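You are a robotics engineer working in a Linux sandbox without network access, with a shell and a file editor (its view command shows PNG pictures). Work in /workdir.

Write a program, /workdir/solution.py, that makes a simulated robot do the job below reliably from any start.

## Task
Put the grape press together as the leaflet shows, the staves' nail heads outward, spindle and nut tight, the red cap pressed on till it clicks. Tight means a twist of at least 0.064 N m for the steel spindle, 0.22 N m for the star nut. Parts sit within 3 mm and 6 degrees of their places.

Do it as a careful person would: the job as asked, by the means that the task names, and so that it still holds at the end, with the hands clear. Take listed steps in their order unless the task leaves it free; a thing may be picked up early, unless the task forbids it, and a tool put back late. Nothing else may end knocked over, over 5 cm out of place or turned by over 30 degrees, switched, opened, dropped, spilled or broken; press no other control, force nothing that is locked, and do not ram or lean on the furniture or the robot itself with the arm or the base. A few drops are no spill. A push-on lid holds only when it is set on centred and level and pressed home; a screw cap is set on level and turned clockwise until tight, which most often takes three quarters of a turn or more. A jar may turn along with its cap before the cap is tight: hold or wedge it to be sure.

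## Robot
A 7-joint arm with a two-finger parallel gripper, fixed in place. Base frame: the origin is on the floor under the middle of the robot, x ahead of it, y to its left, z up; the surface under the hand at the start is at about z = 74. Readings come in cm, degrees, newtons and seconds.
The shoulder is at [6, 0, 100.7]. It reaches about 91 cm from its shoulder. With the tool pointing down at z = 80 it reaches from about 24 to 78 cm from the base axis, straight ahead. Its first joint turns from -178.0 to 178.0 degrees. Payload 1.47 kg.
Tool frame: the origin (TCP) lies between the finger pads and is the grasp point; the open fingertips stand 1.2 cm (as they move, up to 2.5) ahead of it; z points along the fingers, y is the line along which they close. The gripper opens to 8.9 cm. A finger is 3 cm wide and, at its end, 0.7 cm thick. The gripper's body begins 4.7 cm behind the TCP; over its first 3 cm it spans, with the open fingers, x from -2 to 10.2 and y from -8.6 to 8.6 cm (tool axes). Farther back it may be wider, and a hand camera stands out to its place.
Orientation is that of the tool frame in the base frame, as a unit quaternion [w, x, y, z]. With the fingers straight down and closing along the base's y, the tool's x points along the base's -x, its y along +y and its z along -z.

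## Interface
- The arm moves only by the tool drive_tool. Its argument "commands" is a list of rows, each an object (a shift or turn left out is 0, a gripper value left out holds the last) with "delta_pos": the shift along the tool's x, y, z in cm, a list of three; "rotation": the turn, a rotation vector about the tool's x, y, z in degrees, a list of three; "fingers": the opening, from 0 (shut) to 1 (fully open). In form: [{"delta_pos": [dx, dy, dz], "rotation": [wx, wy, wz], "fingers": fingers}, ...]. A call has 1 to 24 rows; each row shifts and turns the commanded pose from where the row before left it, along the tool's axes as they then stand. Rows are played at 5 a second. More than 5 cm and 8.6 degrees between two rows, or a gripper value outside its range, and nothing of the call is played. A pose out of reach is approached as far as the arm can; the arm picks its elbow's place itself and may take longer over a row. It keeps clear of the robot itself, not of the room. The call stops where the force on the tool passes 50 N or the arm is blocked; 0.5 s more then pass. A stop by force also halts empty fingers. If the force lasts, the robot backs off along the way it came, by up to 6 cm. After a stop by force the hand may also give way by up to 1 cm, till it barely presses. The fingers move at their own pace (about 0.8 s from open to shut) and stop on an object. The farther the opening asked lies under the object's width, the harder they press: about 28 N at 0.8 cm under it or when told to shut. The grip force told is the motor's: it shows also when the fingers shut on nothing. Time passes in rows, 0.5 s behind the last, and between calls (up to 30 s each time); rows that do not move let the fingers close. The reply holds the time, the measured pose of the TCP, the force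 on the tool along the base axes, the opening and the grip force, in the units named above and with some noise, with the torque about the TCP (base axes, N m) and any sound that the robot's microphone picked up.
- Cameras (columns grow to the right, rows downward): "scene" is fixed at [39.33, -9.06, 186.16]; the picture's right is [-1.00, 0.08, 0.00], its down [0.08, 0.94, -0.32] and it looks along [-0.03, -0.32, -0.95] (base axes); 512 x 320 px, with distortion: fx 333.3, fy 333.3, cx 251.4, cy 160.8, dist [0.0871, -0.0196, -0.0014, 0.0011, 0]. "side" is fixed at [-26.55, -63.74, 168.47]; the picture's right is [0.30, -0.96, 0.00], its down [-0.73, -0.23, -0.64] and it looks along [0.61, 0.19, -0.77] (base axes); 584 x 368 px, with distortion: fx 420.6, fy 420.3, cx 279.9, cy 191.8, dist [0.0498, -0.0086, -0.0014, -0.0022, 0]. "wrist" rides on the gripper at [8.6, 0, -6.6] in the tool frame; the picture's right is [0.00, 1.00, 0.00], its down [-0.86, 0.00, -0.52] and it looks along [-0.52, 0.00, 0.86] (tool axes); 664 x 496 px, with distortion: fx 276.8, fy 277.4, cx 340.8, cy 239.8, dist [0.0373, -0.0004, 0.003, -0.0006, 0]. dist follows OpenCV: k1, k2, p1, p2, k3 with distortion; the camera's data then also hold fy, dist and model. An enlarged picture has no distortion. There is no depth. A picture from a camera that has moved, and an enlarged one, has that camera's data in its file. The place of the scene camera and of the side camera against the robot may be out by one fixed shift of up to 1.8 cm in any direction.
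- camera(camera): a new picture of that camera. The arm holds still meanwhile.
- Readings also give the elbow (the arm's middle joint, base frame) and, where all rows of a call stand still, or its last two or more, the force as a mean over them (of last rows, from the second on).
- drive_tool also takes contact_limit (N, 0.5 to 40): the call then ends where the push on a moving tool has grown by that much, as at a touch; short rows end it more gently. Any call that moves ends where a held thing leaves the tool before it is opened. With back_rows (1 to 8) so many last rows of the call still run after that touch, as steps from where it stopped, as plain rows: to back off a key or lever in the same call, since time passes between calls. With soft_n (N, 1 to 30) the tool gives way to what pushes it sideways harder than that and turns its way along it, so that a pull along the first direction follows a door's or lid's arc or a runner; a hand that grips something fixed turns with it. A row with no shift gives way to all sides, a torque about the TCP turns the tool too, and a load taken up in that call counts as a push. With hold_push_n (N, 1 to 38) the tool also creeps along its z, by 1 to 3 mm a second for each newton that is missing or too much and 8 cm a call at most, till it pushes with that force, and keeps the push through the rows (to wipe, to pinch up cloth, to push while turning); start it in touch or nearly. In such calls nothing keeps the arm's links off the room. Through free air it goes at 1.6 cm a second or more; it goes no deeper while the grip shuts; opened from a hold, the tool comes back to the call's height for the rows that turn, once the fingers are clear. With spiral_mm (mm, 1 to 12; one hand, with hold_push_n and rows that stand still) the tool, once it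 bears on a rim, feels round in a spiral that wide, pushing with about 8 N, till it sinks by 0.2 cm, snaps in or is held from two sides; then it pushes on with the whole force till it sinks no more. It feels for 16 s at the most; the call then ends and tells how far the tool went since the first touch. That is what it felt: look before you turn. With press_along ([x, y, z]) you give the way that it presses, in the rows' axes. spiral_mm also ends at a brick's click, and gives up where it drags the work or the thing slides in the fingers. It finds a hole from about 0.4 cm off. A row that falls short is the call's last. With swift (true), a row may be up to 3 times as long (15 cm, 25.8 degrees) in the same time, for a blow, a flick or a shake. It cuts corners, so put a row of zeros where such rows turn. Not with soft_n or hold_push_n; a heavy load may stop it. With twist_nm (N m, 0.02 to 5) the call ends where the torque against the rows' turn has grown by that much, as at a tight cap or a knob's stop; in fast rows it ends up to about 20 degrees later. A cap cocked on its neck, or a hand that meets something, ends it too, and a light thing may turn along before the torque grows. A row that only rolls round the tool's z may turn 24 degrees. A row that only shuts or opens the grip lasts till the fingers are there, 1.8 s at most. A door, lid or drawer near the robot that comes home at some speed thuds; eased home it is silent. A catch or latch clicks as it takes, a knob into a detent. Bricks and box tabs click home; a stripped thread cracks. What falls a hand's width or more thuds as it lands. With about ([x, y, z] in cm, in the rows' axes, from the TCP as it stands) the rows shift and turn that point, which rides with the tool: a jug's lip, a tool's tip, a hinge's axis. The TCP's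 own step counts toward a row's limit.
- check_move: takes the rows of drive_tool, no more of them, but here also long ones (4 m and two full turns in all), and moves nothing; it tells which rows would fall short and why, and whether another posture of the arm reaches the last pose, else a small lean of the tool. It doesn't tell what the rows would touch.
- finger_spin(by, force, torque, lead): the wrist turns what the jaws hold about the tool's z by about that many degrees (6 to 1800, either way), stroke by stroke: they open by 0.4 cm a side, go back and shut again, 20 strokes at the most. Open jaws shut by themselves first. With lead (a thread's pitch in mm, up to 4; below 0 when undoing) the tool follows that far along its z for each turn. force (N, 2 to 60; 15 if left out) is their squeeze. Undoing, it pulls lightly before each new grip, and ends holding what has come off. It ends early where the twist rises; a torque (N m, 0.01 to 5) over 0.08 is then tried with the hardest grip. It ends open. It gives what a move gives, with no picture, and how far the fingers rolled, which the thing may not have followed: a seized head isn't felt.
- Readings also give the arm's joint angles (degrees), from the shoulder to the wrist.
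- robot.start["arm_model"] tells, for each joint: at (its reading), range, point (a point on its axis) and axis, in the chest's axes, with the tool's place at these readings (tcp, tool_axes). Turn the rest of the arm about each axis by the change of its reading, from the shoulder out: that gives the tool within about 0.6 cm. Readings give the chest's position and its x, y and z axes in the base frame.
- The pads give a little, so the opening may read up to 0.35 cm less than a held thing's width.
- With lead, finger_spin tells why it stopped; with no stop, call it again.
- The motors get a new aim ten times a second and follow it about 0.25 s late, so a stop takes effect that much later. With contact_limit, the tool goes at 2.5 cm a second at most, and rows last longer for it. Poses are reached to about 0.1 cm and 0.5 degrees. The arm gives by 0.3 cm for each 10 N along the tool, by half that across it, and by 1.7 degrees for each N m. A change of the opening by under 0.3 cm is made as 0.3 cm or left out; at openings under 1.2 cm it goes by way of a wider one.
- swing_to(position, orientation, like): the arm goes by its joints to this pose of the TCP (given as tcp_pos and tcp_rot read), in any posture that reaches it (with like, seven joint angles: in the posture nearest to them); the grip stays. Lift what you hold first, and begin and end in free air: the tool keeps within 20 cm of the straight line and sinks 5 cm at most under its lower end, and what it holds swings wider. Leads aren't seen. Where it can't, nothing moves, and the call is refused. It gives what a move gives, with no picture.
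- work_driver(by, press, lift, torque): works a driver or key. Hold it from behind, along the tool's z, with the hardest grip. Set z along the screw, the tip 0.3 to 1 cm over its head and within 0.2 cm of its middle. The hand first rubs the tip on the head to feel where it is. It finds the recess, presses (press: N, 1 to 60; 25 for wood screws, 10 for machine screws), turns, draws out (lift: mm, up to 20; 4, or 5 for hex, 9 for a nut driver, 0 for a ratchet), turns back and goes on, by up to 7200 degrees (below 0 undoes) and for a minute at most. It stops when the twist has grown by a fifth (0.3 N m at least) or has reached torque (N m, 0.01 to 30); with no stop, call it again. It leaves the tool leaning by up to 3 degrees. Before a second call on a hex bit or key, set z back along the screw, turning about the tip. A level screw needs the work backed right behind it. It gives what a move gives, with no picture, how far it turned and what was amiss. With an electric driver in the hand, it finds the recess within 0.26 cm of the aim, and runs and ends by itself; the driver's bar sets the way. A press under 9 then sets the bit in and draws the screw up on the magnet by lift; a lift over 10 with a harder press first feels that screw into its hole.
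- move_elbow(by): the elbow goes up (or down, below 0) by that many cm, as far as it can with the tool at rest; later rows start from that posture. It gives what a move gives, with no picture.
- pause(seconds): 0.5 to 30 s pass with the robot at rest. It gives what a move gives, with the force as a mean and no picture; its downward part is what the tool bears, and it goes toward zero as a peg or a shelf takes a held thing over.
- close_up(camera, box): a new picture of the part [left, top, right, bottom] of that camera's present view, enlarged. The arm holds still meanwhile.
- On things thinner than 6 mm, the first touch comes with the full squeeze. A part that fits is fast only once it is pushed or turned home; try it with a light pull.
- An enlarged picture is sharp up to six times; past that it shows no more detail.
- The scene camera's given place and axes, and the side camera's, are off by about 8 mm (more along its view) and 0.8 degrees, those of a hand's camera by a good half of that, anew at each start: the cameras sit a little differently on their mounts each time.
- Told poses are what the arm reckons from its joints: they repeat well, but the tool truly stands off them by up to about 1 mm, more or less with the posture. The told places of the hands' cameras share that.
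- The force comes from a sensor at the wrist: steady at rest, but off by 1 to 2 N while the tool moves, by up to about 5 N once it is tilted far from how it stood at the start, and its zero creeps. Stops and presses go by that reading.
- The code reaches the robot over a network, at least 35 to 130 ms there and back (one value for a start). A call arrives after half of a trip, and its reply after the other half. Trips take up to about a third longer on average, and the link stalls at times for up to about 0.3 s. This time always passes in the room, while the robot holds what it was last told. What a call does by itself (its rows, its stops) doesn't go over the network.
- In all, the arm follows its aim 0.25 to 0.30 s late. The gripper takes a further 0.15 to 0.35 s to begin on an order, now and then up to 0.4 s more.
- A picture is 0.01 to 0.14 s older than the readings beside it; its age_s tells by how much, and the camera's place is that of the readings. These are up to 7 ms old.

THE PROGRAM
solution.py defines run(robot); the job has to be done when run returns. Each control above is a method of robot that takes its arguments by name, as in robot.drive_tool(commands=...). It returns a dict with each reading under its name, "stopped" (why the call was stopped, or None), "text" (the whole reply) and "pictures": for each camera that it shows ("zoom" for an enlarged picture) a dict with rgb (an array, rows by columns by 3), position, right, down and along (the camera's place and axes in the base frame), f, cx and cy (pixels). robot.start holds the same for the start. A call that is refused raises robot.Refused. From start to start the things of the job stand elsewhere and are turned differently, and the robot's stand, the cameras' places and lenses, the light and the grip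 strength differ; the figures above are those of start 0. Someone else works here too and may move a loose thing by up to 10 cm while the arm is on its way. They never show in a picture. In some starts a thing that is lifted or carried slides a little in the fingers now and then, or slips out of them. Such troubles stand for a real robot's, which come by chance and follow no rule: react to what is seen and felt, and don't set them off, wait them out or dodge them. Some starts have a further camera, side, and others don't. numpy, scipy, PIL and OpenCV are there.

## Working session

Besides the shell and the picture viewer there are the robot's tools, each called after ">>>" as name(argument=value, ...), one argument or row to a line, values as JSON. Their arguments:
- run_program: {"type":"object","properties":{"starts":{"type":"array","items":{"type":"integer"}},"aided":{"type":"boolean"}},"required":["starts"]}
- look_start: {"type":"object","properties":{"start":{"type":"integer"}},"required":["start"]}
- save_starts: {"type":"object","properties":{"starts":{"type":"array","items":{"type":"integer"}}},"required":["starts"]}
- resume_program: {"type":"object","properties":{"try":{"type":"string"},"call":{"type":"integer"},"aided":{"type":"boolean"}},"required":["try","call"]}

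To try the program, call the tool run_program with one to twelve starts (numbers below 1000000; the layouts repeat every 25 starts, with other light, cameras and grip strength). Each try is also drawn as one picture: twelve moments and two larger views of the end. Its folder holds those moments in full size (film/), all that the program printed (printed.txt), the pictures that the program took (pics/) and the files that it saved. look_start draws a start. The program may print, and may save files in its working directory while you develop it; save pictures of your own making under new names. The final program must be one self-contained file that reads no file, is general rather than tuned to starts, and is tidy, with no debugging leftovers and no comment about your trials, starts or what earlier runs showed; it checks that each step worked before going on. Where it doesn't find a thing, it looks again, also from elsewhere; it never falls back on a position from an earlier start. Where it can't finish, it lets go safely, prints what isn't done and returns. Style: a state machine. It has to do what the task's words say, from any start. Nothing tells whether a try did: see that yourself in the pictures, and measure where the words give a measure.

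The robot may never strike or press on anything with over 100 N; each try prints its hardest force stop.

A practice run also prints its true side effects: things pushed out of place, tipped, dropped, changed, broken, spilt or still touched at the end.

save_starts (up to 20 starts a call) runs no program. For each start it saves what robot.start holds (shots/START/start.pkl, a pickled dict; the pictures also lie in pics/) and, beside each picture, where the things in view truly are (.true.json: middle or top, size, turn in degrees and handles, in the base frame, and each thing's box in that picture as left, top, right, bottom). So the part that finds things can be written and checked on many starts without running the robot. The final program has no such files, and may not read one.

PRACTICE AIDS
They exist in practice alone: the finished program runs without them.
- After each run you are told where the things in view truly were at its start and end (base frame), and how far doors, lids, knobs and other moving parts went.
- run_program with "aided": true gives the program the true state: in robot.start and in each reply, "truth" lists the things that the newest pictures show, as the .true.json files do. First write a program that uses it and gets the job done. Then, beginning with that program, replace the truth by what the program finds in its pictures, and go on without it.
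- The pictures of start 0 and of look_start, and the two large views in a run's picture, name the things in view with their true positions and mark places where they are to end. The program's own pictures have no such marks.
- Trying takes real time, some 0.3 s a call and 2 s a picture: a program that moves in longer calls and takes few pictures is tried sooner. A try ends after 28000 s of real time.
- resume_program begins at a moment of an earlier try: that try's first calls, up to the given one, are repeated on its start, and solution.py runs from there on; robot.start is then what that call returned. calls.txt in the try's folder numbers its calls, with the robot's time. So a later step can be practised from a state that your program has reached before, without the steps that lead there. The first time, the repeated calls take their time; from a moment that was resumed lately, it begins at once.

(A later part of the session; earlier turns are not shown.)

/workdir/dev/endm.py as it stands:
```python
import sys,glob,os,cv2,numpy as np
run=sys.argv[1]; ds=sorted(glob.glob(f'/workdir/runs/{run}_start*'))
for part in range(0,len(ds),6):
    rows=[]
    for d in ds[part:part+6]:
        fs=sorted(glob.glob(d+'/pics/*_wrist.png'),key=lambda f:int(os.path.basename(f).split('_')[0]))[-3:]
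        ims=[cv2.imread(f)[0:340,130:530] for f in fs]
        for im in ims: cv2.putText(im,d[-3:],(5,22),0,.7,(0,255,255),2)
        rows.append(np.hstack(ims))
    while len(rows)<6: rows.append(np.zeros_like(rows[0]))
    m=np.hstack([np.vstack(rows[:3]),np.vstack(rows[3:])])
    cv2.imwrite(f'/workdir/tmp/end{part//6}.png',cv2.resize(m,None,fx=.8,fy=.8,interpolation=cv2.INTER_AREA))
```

View /workdir/tmp/end0.png

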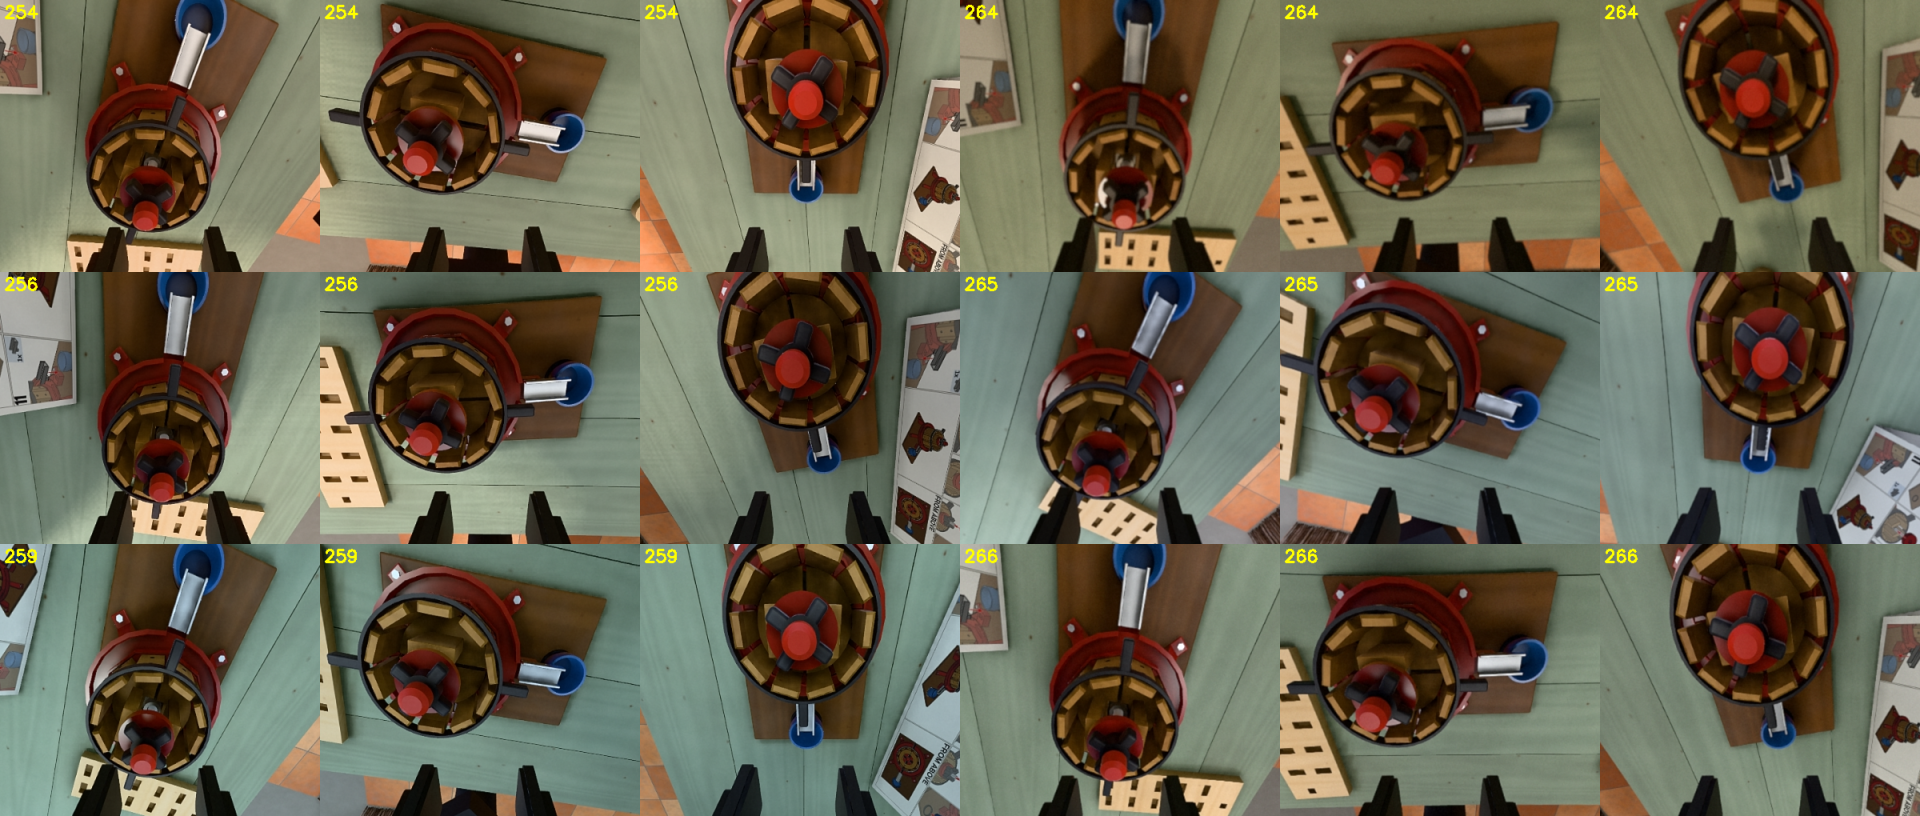

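View /workdir/tmp/end1.png

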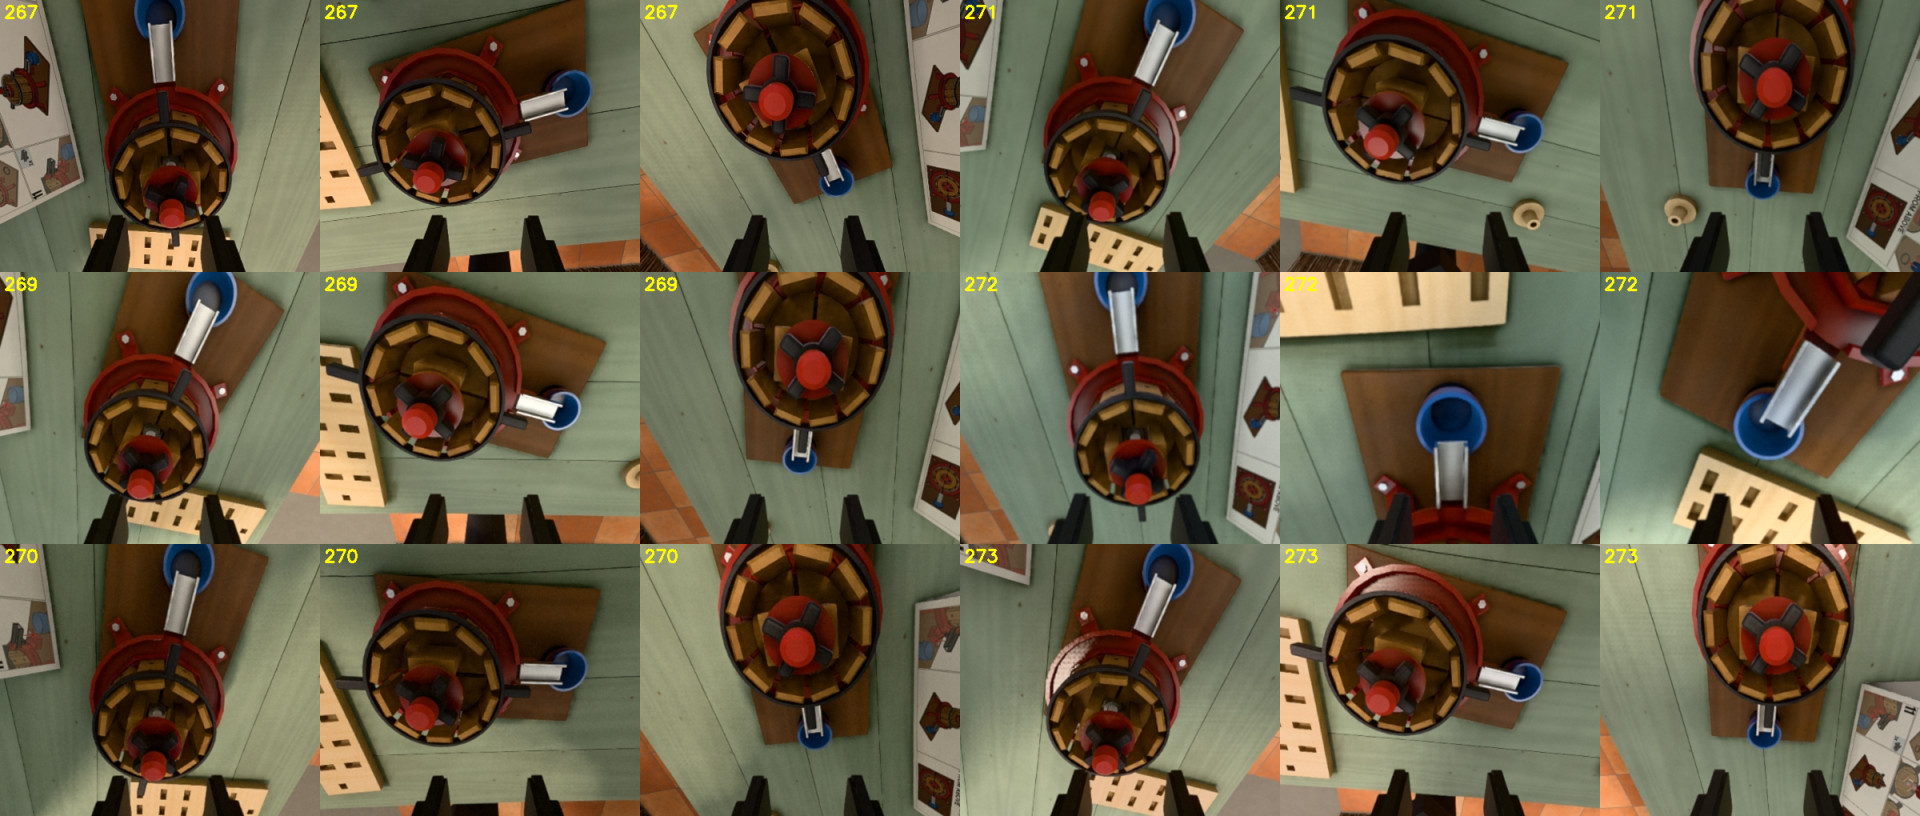

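>>> run_program(
  starts=[250,251,252,253,255,257,258,260,261,262,263,274],
)

```text
start 250: the program ran to its end; ended at 1089 s after 612 calls; force stops 0; side effects: none; picture: runs/042_start250/film.png
truly, at the start (base frame, cm): press pan middle [51.2, -43.7, 78.3], turned -134.0 degrees; oak stave middle [60.5, -13.8, 79.2], turned -135.0 degrees; oak stave middle [64.0, -17.3, 79.2], turned -135.0 degrees; oak stave middle [67.5, -20.9, 79.2], turned -135.0 degrees; oak stave middle [71.1, -24.4, 79.2], turned -135.0 degrees; oak stave middle [74.6, -27.9, 79.2], turned -135.0 degrees; oak stave middle [56.9, -17.3, 79.2], turned -135.0 degrees; oak stave middle [60.5, -20.9, 79.2], turned -135.0 degrees; oak stave middle [64.0, -24.4, 79.2], turned -135.0 degrees; oak stave middle [67.5, -27.9, 79.2], turned -135.0 degrees; oak stave middle [71.1, -31.5, 79.2], turned -135.0 degrees; drain grid middle [33.7, -68.9, 75.7], turned 89.0 degrees; iron hoop middle [42.9, -25.2, 74.7], turned -131.0 degrees; pressing board middle [27.0, -56.5, 78.0], turned -133.0 degrees; pressing board middle [22.4, -81.0, 78.0], turned -168.0 degrees; thrust plate middle [29.1, -39.1, 74.5], turned -119.0 degrees
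truly, at the end (base frame, cm): press pan middle [51.2, -43.7, 78.3], turned -134.0 degrees; oak stave middle [60.4, -40.9, 85.4], turned 82.0 degrees; oak stave middle [59.7, -37.4, 85.4], turned 118.0 degrees; oak stave middle [57.2, -35.0, 85.4], turned 154.0 degrees; oak stave middle [53.6, -34.5, 85.4], turned -170.0 degrees; oak stave middle [50.4, -36.2, 85.4], turned -134.0 degrees; oak stave middle [58.8, -44.2, 85.4], turned 46.0 degrees; oak stave middle [55.7, -45.9, 85.4], turned 10.0 degrees; oak stave middle [52.1, -45.4, 85.4], turned -26.0 degrees; oak stave middle [49.5, -42.9, 85.4], turned -62.0 degrees; oak stave middle [48.9, -39.4, 85.4], turned -97.0 degrees; drain grid middle [54.7, -40.2, 82.7], turned 117.0 degrees; iron hoop middle [54.7, -40.1, 88.9], turned -134.0 degrees; pressing board middle [56.7, -42.0, 86.6], turned -133.0 degrees; pressing board middle [52.6, -38.4, 86.6], turned 46.0 degrees; thrust plate middle [54.7, -40.1, 91.1], turned -116.0 degrees
The press is put together.

start 251: the program ran to its end; ended at 2465 s after 1160 calls; force stops 0; side effects: none; picture: runs/042_start251/film.png
truly, at the start (base frame, cm): press pan middle [58.0, 45.8, 78.3], turned -50.0 degrees; oak stave middle [20.7, 54.4, 79.2], turned -27.0 degrees; oak stave middle [23.0, 58.8, 79.2], turned -27.0 degrees; oak stave middle [25.3, 63.2, 79.2], turned -27.0 degrees; oak stave middle [27.6, 67.7, 79.2], turned -27.0 degrees; oak stave middle [29.9, 72.1, 79.2], turned -27.0 degrees; oak stave middle [25.1, 52.1, 79.2], turned -27.0 degrees; oak stave middle [27.4, 56.5, 79.2], turned -27.0 degrees; oak stave middle [29.7, 60.9, 79.2], turned -27.0 degrees; oak stave middle [32.0, 65.4, 79.2], turned -27.0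 degrees; oak stave middle [34.3, 69.8, 79.2], turned -27.0 degrees; drain grid middle [81.8, 34.7, 75.7], turned -44.0 degrees; iron hoop middle [35.6, 39.4, 74.7], turned -48.0 degrees; pressing board middle [69.9, 19.9, 78.0], turned -34.0 degrees; pressing board middle [88.3, 19.7, 78.0], turned 31.0 degrees; thrust plate middle [49.7, 31.0, 74.5], turned -53.0 degrees
truly, at the end (base frame, cm): press pan middle [51.9, 41.2, 78.3], turned -48.0 degrees; oak stave middle [49.9, 50.5, 85.4], turned 168.0 degrees; oak stave middle [46.3, 50.1, 85.4], turned -156.0 degrees; oak stave middle [43.6, 47.7, 85.4], turned -120.0 degrees; oak stave middle [42.9, 44.2, 85.4], turned -84.0 degrees; oak stave middle [44.4, 41.0, 85.4], turned -48.0 degrees; oak stave middle [53.0, 48.7, 85.4], turned 132.0 degrees; oak stave middle [54.5, 45.4, 85.4], turned 96.0 degrees; oak stave middle [53.6, 41.9, 85.4], turned 60.0 degrees; oak stave middle [51.0, 39.5, 85.4], turned 24.0 degrees; oak stave middle [47.4, 39.2, 85.4], turned -12.0 degrees; drain grid middle [48.6, 44.9, 82.7], turned -33.0 degrees; iron hoop middle [48.6, 44.9, 88.9], turned -48.0 degrees; pressing board middle [50.8, 46.7, 86.6], turned -48.0 degrees; pressing board middle [77.4, 30.8, 75.8], turned 13.0 degrees; thrust plate middle [70.0, 2.0, 74.5], turned -83.0 degrees
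Trouble in 'grasp': the fingers met something on their way to the star nut
Trouble in 'grasp': it slipped out of the fingers
Trouble in 'carry': it slipped out of the fingers
Trouble in 'drag': there is no way to get at the pressing board
Trouble in 'drag': there is no way to get at the pressing board
Trouble in 'drag': there is no way to get at the pressing board
Trouble in 'drag': there is no way to get at the pressing board
Trouble in 'drag': there is no way to get at the pressing board
Not done: pressing board, thrust plate, star nut, cap, cup, spout

start 252: the program ran to its end; ended at 1110 s after 651 calls; force stops 0; side effects: none; picture: runs/042_start252/film.png
truly, at the start (base frame, cm): press pan middle [68.0, 2.5, 78.3], turned -95.0 degrees; oak stave middle [47.5, 29.2, 79.2], turned -80.0 degrees; oak stave middle [52.4, 30.0, 79.2], turned -80.0 degrees; oak stave middle [57.4, 30.9, 79.2], turned -80.0 degrees; oak stave middle [62.3, 31.7, 79.2], turned -80.0 degrees; oak stave middle [67.2, 32.6, 79.2], turned -80.0 degrees; oak stave middle [48.3, 24.3, 79.2], turned -80.0 degrees; oak stave middle [53.3, 25.1, 79.2], turned -80.0 degrees; oak stave middle [58.2, 26.0, 79.2], turned -80.0 degrees; oak stave middle [63.1, 26.8, 79.2], turned -80.0 degrees; oak stave middle [68.1, 27.6, 79.2], turned -80.0 degrees; drain grid middle [72.2, -25.0, 75.7], turned -110.0 degrees; iron hoop middle [47.8, 4.9, 74.7], turned -87.0 degrees; pressing board middle [57.9, -21.1, 78.0], turned -89.0 degrees; pressing board middle [72.4, -41.7, 78.0], turned 128.0 degrees; thrust plate middle [50.4, -29.6, 74.5], turned 12.0 degrees
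truly, at the end (base frame, cm): press pan middle [68.0, 2.5, 78.3], turned -95.0 degrees; oak stave middle [73.4, 10.4, 85.4], turned 121.0 degrees; oak stave middle [70.6, 12.7, 85.4], turned 157.0 degrees; oak stave middle [67.1, 13.0, 85.4], turned -167.0 degrees; oak stave middle [64.0, 11.2, 85.4], turned -131.0 degrees; oak stave middle [62.6, 7.9, 85.4], turned -95.0 degrees; oak stave middle [74.2, 6.9, 85.4], turned 85.0 degrees; oak stave middle [72.8, 3.5, 85.4], turned 49.0 degrees; oak stave middle [69.7, 1.7, 85.4], turned 13.0 degrees; oak stave middle [66.1, 2.0, 85.4], turned -24.0 degrees; oak stave middle [63.4, 4.3, 85.4], turned -59.0 degrees; drain grid middle [68.4, 7.4, 82.7], turned -65.0 degrees; iron hoop middle [68.4, 7.3, 88.9], turned -95.0 degrees; pressing board middle [71.2, 7.2, 86.6], turned -95.0 degrees; pressing board middle [65.7, 7.7, 86.6], turned 86.0 degrees; thrust plate middle [68.4, 7.4, 91.1], turned 37.0 degrees
Trouble in 'carry': it slipped out of the fingers
The press is put together.

start 253: the program ran to its end; ended at 1372 s after 745 calls; force stops 0; side effects: none; picture: runs/042_start253/film.png
truly, at the start (base frame, cm): press pan middle [49.7, 42.0, 78.3], turned -52.0 degrees; oak stave middle [19.3, 59.1, 79.2], turned -62.0 degrees; oak stave middle [23.7, 61.4, 79.2], turned -62.0 degrees; oak stave middle [28.1, 63.8, 79.2], turned -62.0 degrees; oak stave middle [32.5, 66.1, 79.2], turned -62.0 degrees; oak stave middle [36.9, 68.5, 79.2], turned -62.0 degrees; oak stave middle [21.6, 54.7, 79.2], turned -62.0 degrees; oak stave middle [26.0, 57.0, 79.2], turned -62.0 degrees; oak stave middle [30.4, 59.4, 79.2], turned -62.0 degrees; oak stave middle [34.8, 61.7, 79.2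], turned -62.0 degrees; oak stave middle [39.3, 64.1, 79.2], turned -62.0 degrees; drain grid middle [73.5, 26.4, 75.7], turned -58.0 degrees; iron hoop middle [31.2, 30.3, 74.7], turned -37.0 degrees; pressing board middle [68.1, -0.4, 78.0], turned -28.0 degrees; pressing board middle [82.1, 15.0, 78.0], turned -152.0 degrees; thrust plate middle [61.6, 21.3, 74.5], turned 129.0 degrees
truly, at the end (base frame, cm): press pan middle [49.7, 42.0, 78.3], turned -52.0 degrees; oak stave middle [52.4, 46.1, 85.4], turned 92.0 degrees; oak stave middle [44.7, 51.3, 85.4], turned -160.0 degrees; oak stave middle [41.8, 49.1, 85.4], turned -124.0 degrees; oak stave middle [48.6, 40.4, 85.4], turned 20.0 degrees; oak stave middle [45.0, 40.3, 85.4], turned -16.0 degrees; oak stave middle [51.2, 49.4, 85.4], turned 128.0 degrees; oak stave middle [48.3, 51.5, 85.4], turned 164.0 degrees; oak stave middle [51.5, 42.6, 85.4], turned 56.0 degrees; oak stave middle [42.1, 42.3, 85.4], turned -52.0 degrees; oak stave middle [40.8, 45.7, 85.4], turned -88.0 degrees; drain grid middle [46.7, 45.9, 82.7], turned -30.0 degrees; iron hoop middle [46.7, 45.9, 88.9], turned 128.0 degrees; pressing board middle [48.8, 47.6, 86.6], turned -52.0 degrees; pressing board middle [44.4, 44.3, 86.6], turned 128.0 degrees; thrust plate middle [46.6, 45.9, 91.1], turned 137.0 degrees
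Trouble in 'carry': it slipped out of the fingers
Trouble in 'prepare': there is no way to grip the stave yet
The press is put together.

start 255: the program ran to its end; ended at 1556 s after 884 calls; force stops 0; side effects: none; picture: runs/042_start255/film.png
truly, at the start (base frame, cm): press pan middle [46.4, 49.7, 78.3], turned -44.0 degrees; oak stave middle [18.6, 57.7, 79.2], turned -45.0 degrees; oak stave middle [22.2, 61.3, 79.2], turned -45.0 degrees; oak stave middle [25.7, 64.8, 79.2], turned -45.0 degrees; oak stave middle [29.2, 68.4, 79.2], turned -45.0 degrees; oak stave middle [32.8, 71.9, 79.2], turned -45.0 degrees; oak stave middle [22.2, 54.2, 79.2], turned -45.0 degrees; oak stave middle [25.7, 57.7, 79.2], turned -45.0 degrees; oak stave middle [29.2, 61.3, 79.2], turned -45.0 degrees; oak stave middle [32.8, 64.8, 79.2], turned -45.0 degrees; oak stave middle [36.3, 68.4, 79.2], turned -45.0 degrees; drain grid middle [68.2, 30.5, 75.7], turned -111.0 degrees; iron hoop middle [28.7, 39.4, 74.7], turned -37.0 degrees; pressing board middle [61.1, 22.0, 78.0], turned -41.0 degrees; pressing board middle [71.9, 7.7, 78.0], turned -132.0 degrees; thrust plate middle [46.0, 28.3, 74.5], turned -65.0 degrees
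truly, at the end (base frame, cm): press pan middle [44.6, 47.3, 78.3], turned -44.0 degrees; oak stave middle [42.0, 56.4, 85.4], turned 172.0 degrees; oak stave middle [38.4, 55.9, 85.4], turned -152.0 degrees; oak stave middle [35.9, 53.3, 85.4], turned -117.0 degrees; oak stave middle [35.4, 49.7, 85.4], turned -80.0 degrees; oak stave middle [37.1, 46.6, 85.4], turned -44.0 degrees; oak stave middle [45.2, 54.9, 85.4], turned 135.0 degrees; oak stave middle [46.9, 51.7, 85.4], turned 99.0 degrees; oak stave middle [46.3, 48.1, 85.4], turned 63.0 degrees; oak stave middle [43.8, 45.6, 85.4], turned 27.0 degrees; oak stave middle [40.3, 45.0, 85.4], turned -8.0 degrees; drain grid middle [41.2, 50.8, 82.7], turned -75.0 degrees; iron hoop middle [41.1, 50.8, 88.9], turned -45.0 degrees; pressing board middle [43.1, 52.6, 86.6], turned -45.0 degrees; pressing board middle [39.2, 48.9, 86.6], turned 136.0 degrees; thrust plate middle [41.1, 50.7, 91.1], turned -59.0 degrees
Trouble in 'carry': it slipped out of the fingers
Trouble in 'screw_spindle': the spindle does not come tight
Trouble in 'carry': it slipped out of the fingers
The press is put together.

start 257: the program ran to its end; ended at 1062 s after 614 calls; force stops 0; side effects: none; picture: runs/042_start257/film.png
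truly, at the start (base frame, cm): press pan middle [60.2, -6.5, 78.3], turned -97.0 degrees; oak stave middle [40.3, 24.1, 79.2], turned -86.0 degrees; oak stave middle [45.3, 24.5, 79.2], turned -86.0 degrees; oak stave middle [50.3, 24.9, 79.2], turned -86.0 degrees; oak stave middle [55.3, 25.3, 79.2], turned -86.0 degrees; oak stave middle [60.3, 25.6, 79.2], turned -86.0 degrees; oak stave middle [40.7, 19.1, 79.2], turned -86.0 degrees; oak stave middle [45.7, 19.5, 79.2], turned -86.0 degrees; oak stave middle [50.7, 19.9, 79.2], turned -86.0 degrees; oak stave middle [55.7, 20.3, 79.2], turned -86.0 degrees; oak stave middle [60.7, 20.6, 79.2], turned -86.0 degrees; drain grid middle [59.9, -44.5, 75.7], turned 65.0 degrees; iron hoop middle [35.1, -3.5, 74.7], turned 1.0 degrees; pressing board middle [30.1, -38.2, 78.0], turned 40.0 degrees; pressing board middle [68.7, -31.4, 78.0], turned 23.0 degrees; thrust plate middle [36.1, -16.5, 74.5], turned 2.0 degrees
truly, at the end (base frame, cm): press pan middle [60.2, -6.6, 78.3], turned -97.0 degrees; oak stave middle [65.9, 1.1, 85.4], turned 119.0 degrees; oak stave middle [63.3, 3.6, 85.4], turned 155.0 degrees; oak stave middle [59.7, 4.0, 85.4], turned -169.0 degrees; oak stave middle [56.6, 2.3, 85.4], turned -133.0 degrees; oak stave middle [55.0, -1.0, 85.4], turned -97.0 degrees; oak stave middle [66.6, -2.4, 85.4], turned 83.0 degrees; oak stave middle [65.1, -5.6, 85.4], turned 47.0 degrees; oak stave middle [61.9, -7.3, 85.4], turned 11.0 degrees; oak stave middle [58.4, -6.9, 85.4], turned -25.0 degrees; oak stave middle [55.7, -4.5, 85.4], turned -61.0 degrees; drain grid middle [60.8, -1.7, 82.7], turned 89.0 degrees; iron hoop middle [60.8, -1.6, 88.9], turned 83.0 degrees; pressing board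 middle [63.6, -2.0, 86.6], turned -97.0 degrees; pressing board middle [58.2, -1.3, 86.6], turned 83.0 degrees; thrust plate middle [60.9, -1.7, 91.1], turned 29.0 degrees
The press is put together.

start 258: the program ran to its end; ended at 924 s after 554 calls; force stops 0; side effects: none; picture: runs/042_start258/film.png
truly, at the start (base frame, cm): press pan middle [68.6, 1.3, 78.3], turned -91.0 degrees; oak stave middle [47.1, 28.5, 79.2], turned -92.0 degrees; oak stave middle [52.1, 28.3, 79.2], turned -92.0 degrees; oak stave middle [57.1, 28.2, 79.2], turned -92.0 degrees; oak stave middle [62.1, 28.0, 79.2], turned -92.0 degrees; oak stave middle [67.1, 27.8, 79.2], turned -92.0 degrees; oak stave middle [46.9, 23.5, 79.2], turned -92.0 degrees; oak stave middle [51.9, 23.3, 79.2], turned -92.0 degrees; oak stave middle [56.9, 23.2, 79.2], turned -92.0 degrees; oak stave middle [61.9, 23.0, 79.2], turned -92.0 degrees; oak stave middle [66.9, 22.8, 79.2], turned -92.0 degrees; drain grid middle [74.6, -34.1, 75.7], turned -86.0 degrees; iron hoop middle [48.4, 8.0, 74.7], turned -83.0 degrees; pressing board middle [49.2, -28.8, 78.0], turned 13.0 degrees; pressing board middle [60.4, -43.4, 78.0], turned 91.0 degrees; thrust plate middle [53.1, -9.4, 74.5], turned -111.0 degrees
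truly, at the end (base frame, cm): press pan middle [68.7, 1.3, 78.3], turned -91.0 degrees; oak stave middle [73.5, 9.5, 85.4], turned 125.0 degrees; oak stave middle [70.7, 11.6, 85.4], turned 161.0 degrees; oak stave middle [67.1, 11.7, 85.4], turned -163.0 degrees; oak stave middle [64.2, 9.7, 85.4], turned -127.0 degrees; oak stave middle [63.0, 6.3, 85.4], turned -91.0 degrees; oak stave middle [74.6, 6.0, 85.4], turned 89.0 degrees; oak stave middle [73.4, 2.6, 85.4], turned 53.0 degrees; oak stave middle [70.4, 0.6, 85.4], turned 16.0 degrees; oak stave middle [66.8, 0.7, 85.4], turned -19.0 degrees; oak stave middle [64.0, 2.9, 85.4], turned -55.0 degrees; drain grid middle [68.8, 6.1, 82.7], turned -58.0 degrees; iron hoop middle [68.7, 6.2, 88.9], turned -92.0 degrees; pressing board middle [71.6, 6.1, 86.6], turned -92.0 degrees; pressing board middle [66.1, 6.2, 86.6], turned 89.0 degrees; thrust plate middle [68.8, 6.1, 91.1], turned -104.0 degrees
The press is put together.

start 260: the program ran to its end; ended at 1183 s after 644 calls; force stops 0; side effects: none; picture: runs/042_start260/film.png
truly, at the start (base frame, cm): press pan middle [45.0, 54.4, 78.3], turned -41.0 degrees; oak stave middle [13.8, 60.5, 79.2], turned -45.0 degrees; oak stave middle [17.3, 64.0, 79.2], turned -45.0 degrees; oak stave middle [20.8, 67.5, 79.2], turned -45.0 degrees; oak stave middle [24.4, 71.1, 79.2], turned -45.0 degrees; oak stave middle [27.9, 74.6, 79.2], turned -45.0 degrees; oak stave middle [17.3, 56.9, 79.2], turned -45.0 degrees; oak stave middle [20.8, 60.5, 79.2], turned -45.0 degrees; oak stave middle [24.4, 64.0, 79.2], turned -45.0 degrees; oak stave middle [27.9, 67.5, 79.2], turned -45.0 degrees; oak stave middle [31.5,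 71.1, 79.2], turned -45.0 degrees; drain grid middle [65.1, 37.5, 75.7], turned -18.0 degrees; iron hoop middle [25.2, 42.9, 74.7], turned -41.0 degrees; pressing board middle [58.4, 25.3, 78.0], turned -176.0 degrees; pressing board middle [71.6, 14.3, 78.0], turned -140.0 degrees; thrust plate middle [40.9, 16.7, 74.5], turned -30.0 degrees
truly, at the end (base frame, cm): press pan middle [41.4, 49.9, 78.3], turned -40.0 degrees; oak stave middle [38.1, 58.9, 85.4], turned 176.0 degrees; oak stave middle [34.6, 58.0, 85.4], turned -148.0 degrees; oak stave middle [32.3, 55.2, 85.4], turned -112.0 degrees; oak stave middle [32.0, 51.7, 85.4], turned -76.0 degrees; oak stave middle [33.9, 48.6, 85.4], turned -40.0 degrees; oak stave middle [41.5, 57.5, 85.4], turned 140.0 degrees; oak stave middle [43.4, 54.4, 85.4], turned 104.0 degrees; oak stave middle [43.0, 50.9, 85.4], turned 68.0 degrees; oak stave middle [40.7, 48.1, 85.4], turned 32.0 degrees; oak stave middle [37.3, 47.3, 85.4], turned -4.0 degrees; drain grid middle [37.7, 53.1, 82.7], turned 2.0 degrees; iron hoop middle [37.7, 53.1, 88.9], turned -41.0 degrees; pressing board middle [39.5, 55.2, 86.6], turned -40.0 degrees; pressing board middle [35.9, 51.0, 86.6], turned 140.0 degrees; thrust plate middle [37.7, 53.1, 91.1], turned -10.0 degrees
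The press is put together.

start 261: the program ran to its end; ended at 1119 s after 626 calls; force stops 0; side effects: none; picture: runs/042_start261/film.png
truly, at the start (base frame, cm): press pan middle [57.5, 33.3, 78.3], turned -43.0 degrees; oak stave middle [27.0, 48.6, 79.2], turned -34.0 degrees; oak stave middle [29.8, 52.8, 79.2], turned -34.0 degrees; oak stave middle [32.6, 56.9, 79.2], turned -34.0 degrees; oak stave middle [35.3, 61.1, 79.2], turned -34.0 degrees; oak stave middle [38.1, 65.2, 79.2], turned -34.0 degrees; oak stave middle [31.1, 45.8, 79.2], turned -34.0 degrees; oak stave middle [33.9, 50.0, 79.2], turned -34.0 degrees; oak stave middle [36.7, 54.1, 79.2], turned -34.0 degrees; oak stave middle [39.5, 58.3, 79.2], turned -34.0 degrees; oak stave middle [42.3, 62.4, 79.2], turned -34.0 degrees; drain grid middle [75.6, 20.6, 75.7], turned -48.0 degrees; iron hoop middle [34.8, 25.2, 74.7], turned -43.0 degrees; pressing board middle [67.5, 11.2, 78.0], turned -54.0 degrees; pressing board middle [84.7, 10.0, 78.0], turned 71.0 degrees; thrust plate middle [46.7, 15.5, 74.5], turned -87.0 degrees
truly, at the end (base frame, cm): press pan middle [57.5, 33.3, 78.3], turned -43.0 degrees; oak stave middle [59.6, 37.7, 85.4], turned 101.0 degrees; oak stave middle [59.2, 34.2, 85.4], turned 65.0 degrees; oak stave middle [56.7, 31.5, 85.4], turned 29.0 degrees; oak stave middle [53.3, 30.8, 85.4], turned -7.0 degrees; oak stave middle [50.0, 32.3, 85.4], turned -42.0 degrees; oak stave middle [57.8, 40.8, 85.4], turned 137.0 degrees; oak stave middle [54.6, 42.3, 85.4], turned 173.0 degrees; oak stave middle [51.1, 41.6, 85.4], turned -150.0 degrees; oak stave middle [48.6, 39.0, 85.4], turned -115.0 degrees; oak stave middle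 [48.2, 35.4, 85.4], turned -78.0 degrees; drain grid middle [53.9, 36.5, 82.7], turned -30.0 degrees; iron hoop middle [53.9, 36.6, 88.9], turned -43.0 degrees; pressing board middle [55.7, 38.6, 86.6], turned -43.0 degrees; pressing board middle [52.1, 34.6, 86.6], turned 138.0 degrees; thrust plate middle [53.9, 36.6, 91.1], turned -69.0 degrees
The press is put together.

start 262: the program ran to its end; ended at 1161 s after 657 calls; force stops 0; side effects: none; picture: runs/042_start262/film.png
truly, at the start (base frame, cm): press pan middle [70.4, 0.6, 78.3], turned -89.0 degrees; oak stave middle [51.0, 28.2, 79.2], turned -89.0 degrees; oak stave middle [56.0, 28.3, 79.2], turned -89.0 degrees; oak stave middle [61.0, 28.4, 79.2], turned -89.0 degrees; oak stave middle [66.0, 28.4, 79.2], turned -89.0 degrees; oak stave middle [71.0, 28.5, 79.2], turned -89.0 degrees; oak stave middle [51.0, 23.2, 79.2], turned -89.0 degrees; oak stave middle [56.0, 23.3, 79.2], turned -89.0 degrees; oak stave middle [61.0, 23.4, 79.2], turned -89.0 degrees; oak stave middle [66.0, 23.4, 79.2], turned -89.0 degrees; oak stave middle [71.0, 23.5, 79.2], turned -89.0 degrees; drain grid middle [74.7, -30.0, 75.7], turned -94.0 degrees; iron hoop middle [47.7, 5.7, 74.7], turned -88.0 degrees; pressing board middle [61.9, -33.2, 78.0], turned 48.0 degrees; pressing board middle [63.9, -44.0, 78.0], turned -167.0 degrees; thrust plate middle [52.3, -13.9, 74.5], turned -119.0 degrees
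truly, at the end (base frame, cm): press pan middle [67.5, 1.3, 78.3], turned -88.0 degrees; oak stave middle [71.9, 9.8, 85.4], turned 128.0 degrees; oak stave middle [68.9, 11.8, 85.4], turned 164.0 degrees; oak stave middle [65.3, 11.6, 85.4], turned -160.0 degrees; oak stave middle [62.4, 9.4, 85.4], turned -123.0 degrees; oak stave middle [61.5, 6.0, 85.4], turned -87.0 degrees; oak stave middle [73.1, 6.4, 85.4], turned 91.0 degrees; oak stave middle [72.1, 3.0, 85.4], turned 56.0 degrees; oak stave middle [69.3, 0.8, 85.4], turned 21.0 degrees; oak stave middle [65.8, 0.6, 85.4], turned -16.0 degrees; oak stave middle [62.8, 2.6, 85.4], turned -52.0 degrees; drain grid middle [67.3, 6.2, 82.7], turned -61.0 degrees; iron hoop middle [67.2, 6.3, 88.9], turned -88.0 degrees; pressing board middle [70.1, 6.4, 86.6], turned -88.0 degrees; pressing board middle [64.6, 6.2, 86.6], turned 93.0 degrees; thrust plate middle [67.3, 6.2, 91.1], turned -106.0 degrees
The press is put together.

start 263: the program ran to its end; ended at 1022 s after 597 calls; force stops 0; side effects: none; picture: runs/042_start263/film.png
truly, at the start (base frame, cm): press pan middle [59.6, -12.7, 78.3], turned -102.0 degrees; oak stave middle [42.7, 17.6, 79.2], turned -89.0 degrees; oak stave middle [47.7, 17.7, 79.2], turned -89.0 degrees; oak stave middle [52.7, 17.8, 79.2], turned -89.0 degrees; oak stave middle [57.7, 17.8, 79.2], turned -89.0 degrees; oak stave middle [62.7, 17.9, 79.2], turned -89.0 degrees; oak stave middle [42.8, 12.6, 79.2], turned -89.0 degrees; oak stave middle [47.8, 12.7, 79.2], turned -89.0 degrees; oak stave middle [52.8, 12.8, 79.2], turned -89.0 degrees; oak stave middle [57.8, 12.8, 79.2], turned -89.0 degrees; oak stave middle [62.8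, 12.9, 79.2], turned -89.0 degrees; drain grid middle [69.5, -38.1, 75.7], turned 169.0 degrees; iron hoop middle [37.7, -2.1, 74.7], turned -89.0 degrees; pressing board middle [51.0, -36.5, 78.0], turned -88.0 degrees; pressing board middle [67.0, -56.1, 78.0], turned -28.0 degrees; thrust plate middle [39.5, -22.3, 74.5], turned 10.0 degrees
truly, at the end (base frame, cm): press pan middle [59.6, -12.7, 78.3], turned -102.0 degrees; oak stave middle [65.9, -5.5, 85.4], turned 114.0 degrees; oak stave middle [63.5, -2.9, 85.4], turned 150.0 degrees; oak stave middle [60.0, -2.2, 85.4], turned -174.0 degrees; oak stave middle [56.7, -3.6, 85.4], turned -137.0 degrees; oak stave middle [54.9, -6.7, 85.4], turned -102.0 degrees; oak stave middle [66.3, -9.2, 85.4], turned 78.0 degrees; oak stave middle [64.5, -12.2, 85.4], turned 42.0 degrees; oak stave middle [61.2, -13.7, 85.4], turned 6.0 degrees; oak stave middle [57.7, -12.9, 85.4], turned -30.0 degrees; oak stave middle [55.3, -10.3, 85.4], turned -66.0 degrees; drain grid middle [60.6, -7.9, 82.7], turned -171.0 degrees; iron hoop middle [60.7, -7.9, 88.9], turned 78.0 degrees; pressing board middle [63.3, -8.5, 86.6], turned -102.0 degrees; pressing board middle [58.0, -7.4, 86.6], turned 78.0 degrees; thrust plate middle [60.7, -7.9, 91.1], turned 24.0 degrees
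The press is put together.

start 274: the program ran to its end; ended at 1359 s after 766 calls; force stops 0; side effects: none; picture: runs/042_start274/film.png
truly, at the start (base frame, cm): press pan middle [56.3, 33.3, 78.3], turned -50.0 degrees; oak stave middle [30.8, 50.7, 79.2], turned -29.0 degrees; oak stave middle [33.2, 55.1, 79.2], turned -29.0 degrees; oak stave middle [35.6, 59.5, 79.2], turned -29.0 degrees; oak stave middle [38.0, 63.9, 79.2], turned -29.0 degrees; oak stave middle [40.4, 68.3, 79.2], turned -29.0 degrees; oak stave middle [35.2, 48.3, 79.2], turned -29.0 degrees; oak stave middle [37.6, 52.7, 79.2], turned -29.0 degrees; oak stave middle [40.0, 57.1, 79.2], turned -29.0 degrees; oak stave middle [42.4, 61.5, 79.2], turned -29.0 degrees; oak stave middle [44.8, 65.9, 79.2], turned -29.0 degrees; drain grid middle [85.5, 15.3, 75.7], turned -6.0 degrees; iron hoop middle [35.8, 25.3, 74.7], turned -41.0 degrees; pressing board middle [69.8, 12.0, 78.0], turned -42.0 degrees; pressing board middle [82.3, -1.2, 78.0], turned 157.0 degrees; thrust plate middle [48.1, 15.5, 74.5], turned 72.0 degrees
truly, at the end (base frame, cm): press pan middle [56.3, 33.3, 78.3], turned -50.0 degrees; oak stave middle [58.9, 37.5, 85.4], turned 94.0 degrees; oak stave middle [58.0, 34.0, 85.4], turned 58.0 degrees; oak stave middle [55.3, 31.7, 85.4], turned 22.0 degrees; oak stave middle [51.7, 31.4, 85.4], turned -14.0 degrees; oak stave middle [48.7, 33.3, 85.4], turned -50.0 degrees; oak stave middle [57.5, 40.8, 85.4], turned 131.0 degrees; oak stave middle [54.4, 42.7, 85.4], turned 167.0 degrees; oak stave middle [50.9, 42.3, 85.4], turned -158.0 degrees; oak stave middle [48.1, 40.0, 85.4], turned -121.0 degrees; oak stave middle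 [47.3, 36.6, 85.4], turned -85.0 degrees; drain grid middle [53.0, 37.0, 82.7], turned 25.0 degrees; iron hoop middle [53.2, 37.0, 88.9], turned -50.0 degrees; pressing board middle [55.2, 38.8, 86.6], turned -49.0 degrees; pressing board middle [51.1, 35.2, 86.6], turned 131.0 degrees; thrust plate middle [53.1, 37.1, 91.1], turned 83.0 degrees
Trouble in 'carry': it slipped out of the fingers
Trouble in 'carry': it slipped out of the fingers
The press is put together.
```

```bash
cd /workdir; cmp solution.py final_a.py && echo same; python dev/endm.py 042; ls runs/042_start251/pics | grep -c png; tail -5 runs/042_start251/calls.txt; grep -n camera runs/042_start251/calls.txt | wc -l; cat runs/042_start251/printed.txt
```

```text
same
233
1156 2446.3 s drive_tool
1157 2447.2 s drive_tool
1158 2447.4 s camera
1159 2461.2 s drive_tool
1160 2464.7 s drive_tool
230
Trouble in 'grasp': the fingers met something on their way to the star nut
Trouble in 'grasp': it slipped out of the fingers
Trouble in 'carry': it slipped out of the fingers
Trouble in 'drag': there is no way to get at the pressing board
Trouble in 'drag': there is no way to get at the pressing board
Trouble in 'drag': there is no way to get at the pressing board
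Trouble in 'drag': there is no way to get at the pressing board
Trouble in 'drag': there is no way to get at the pressing board
Not done: pressing board, thrust plate, star nut, cap, cup, spout
```

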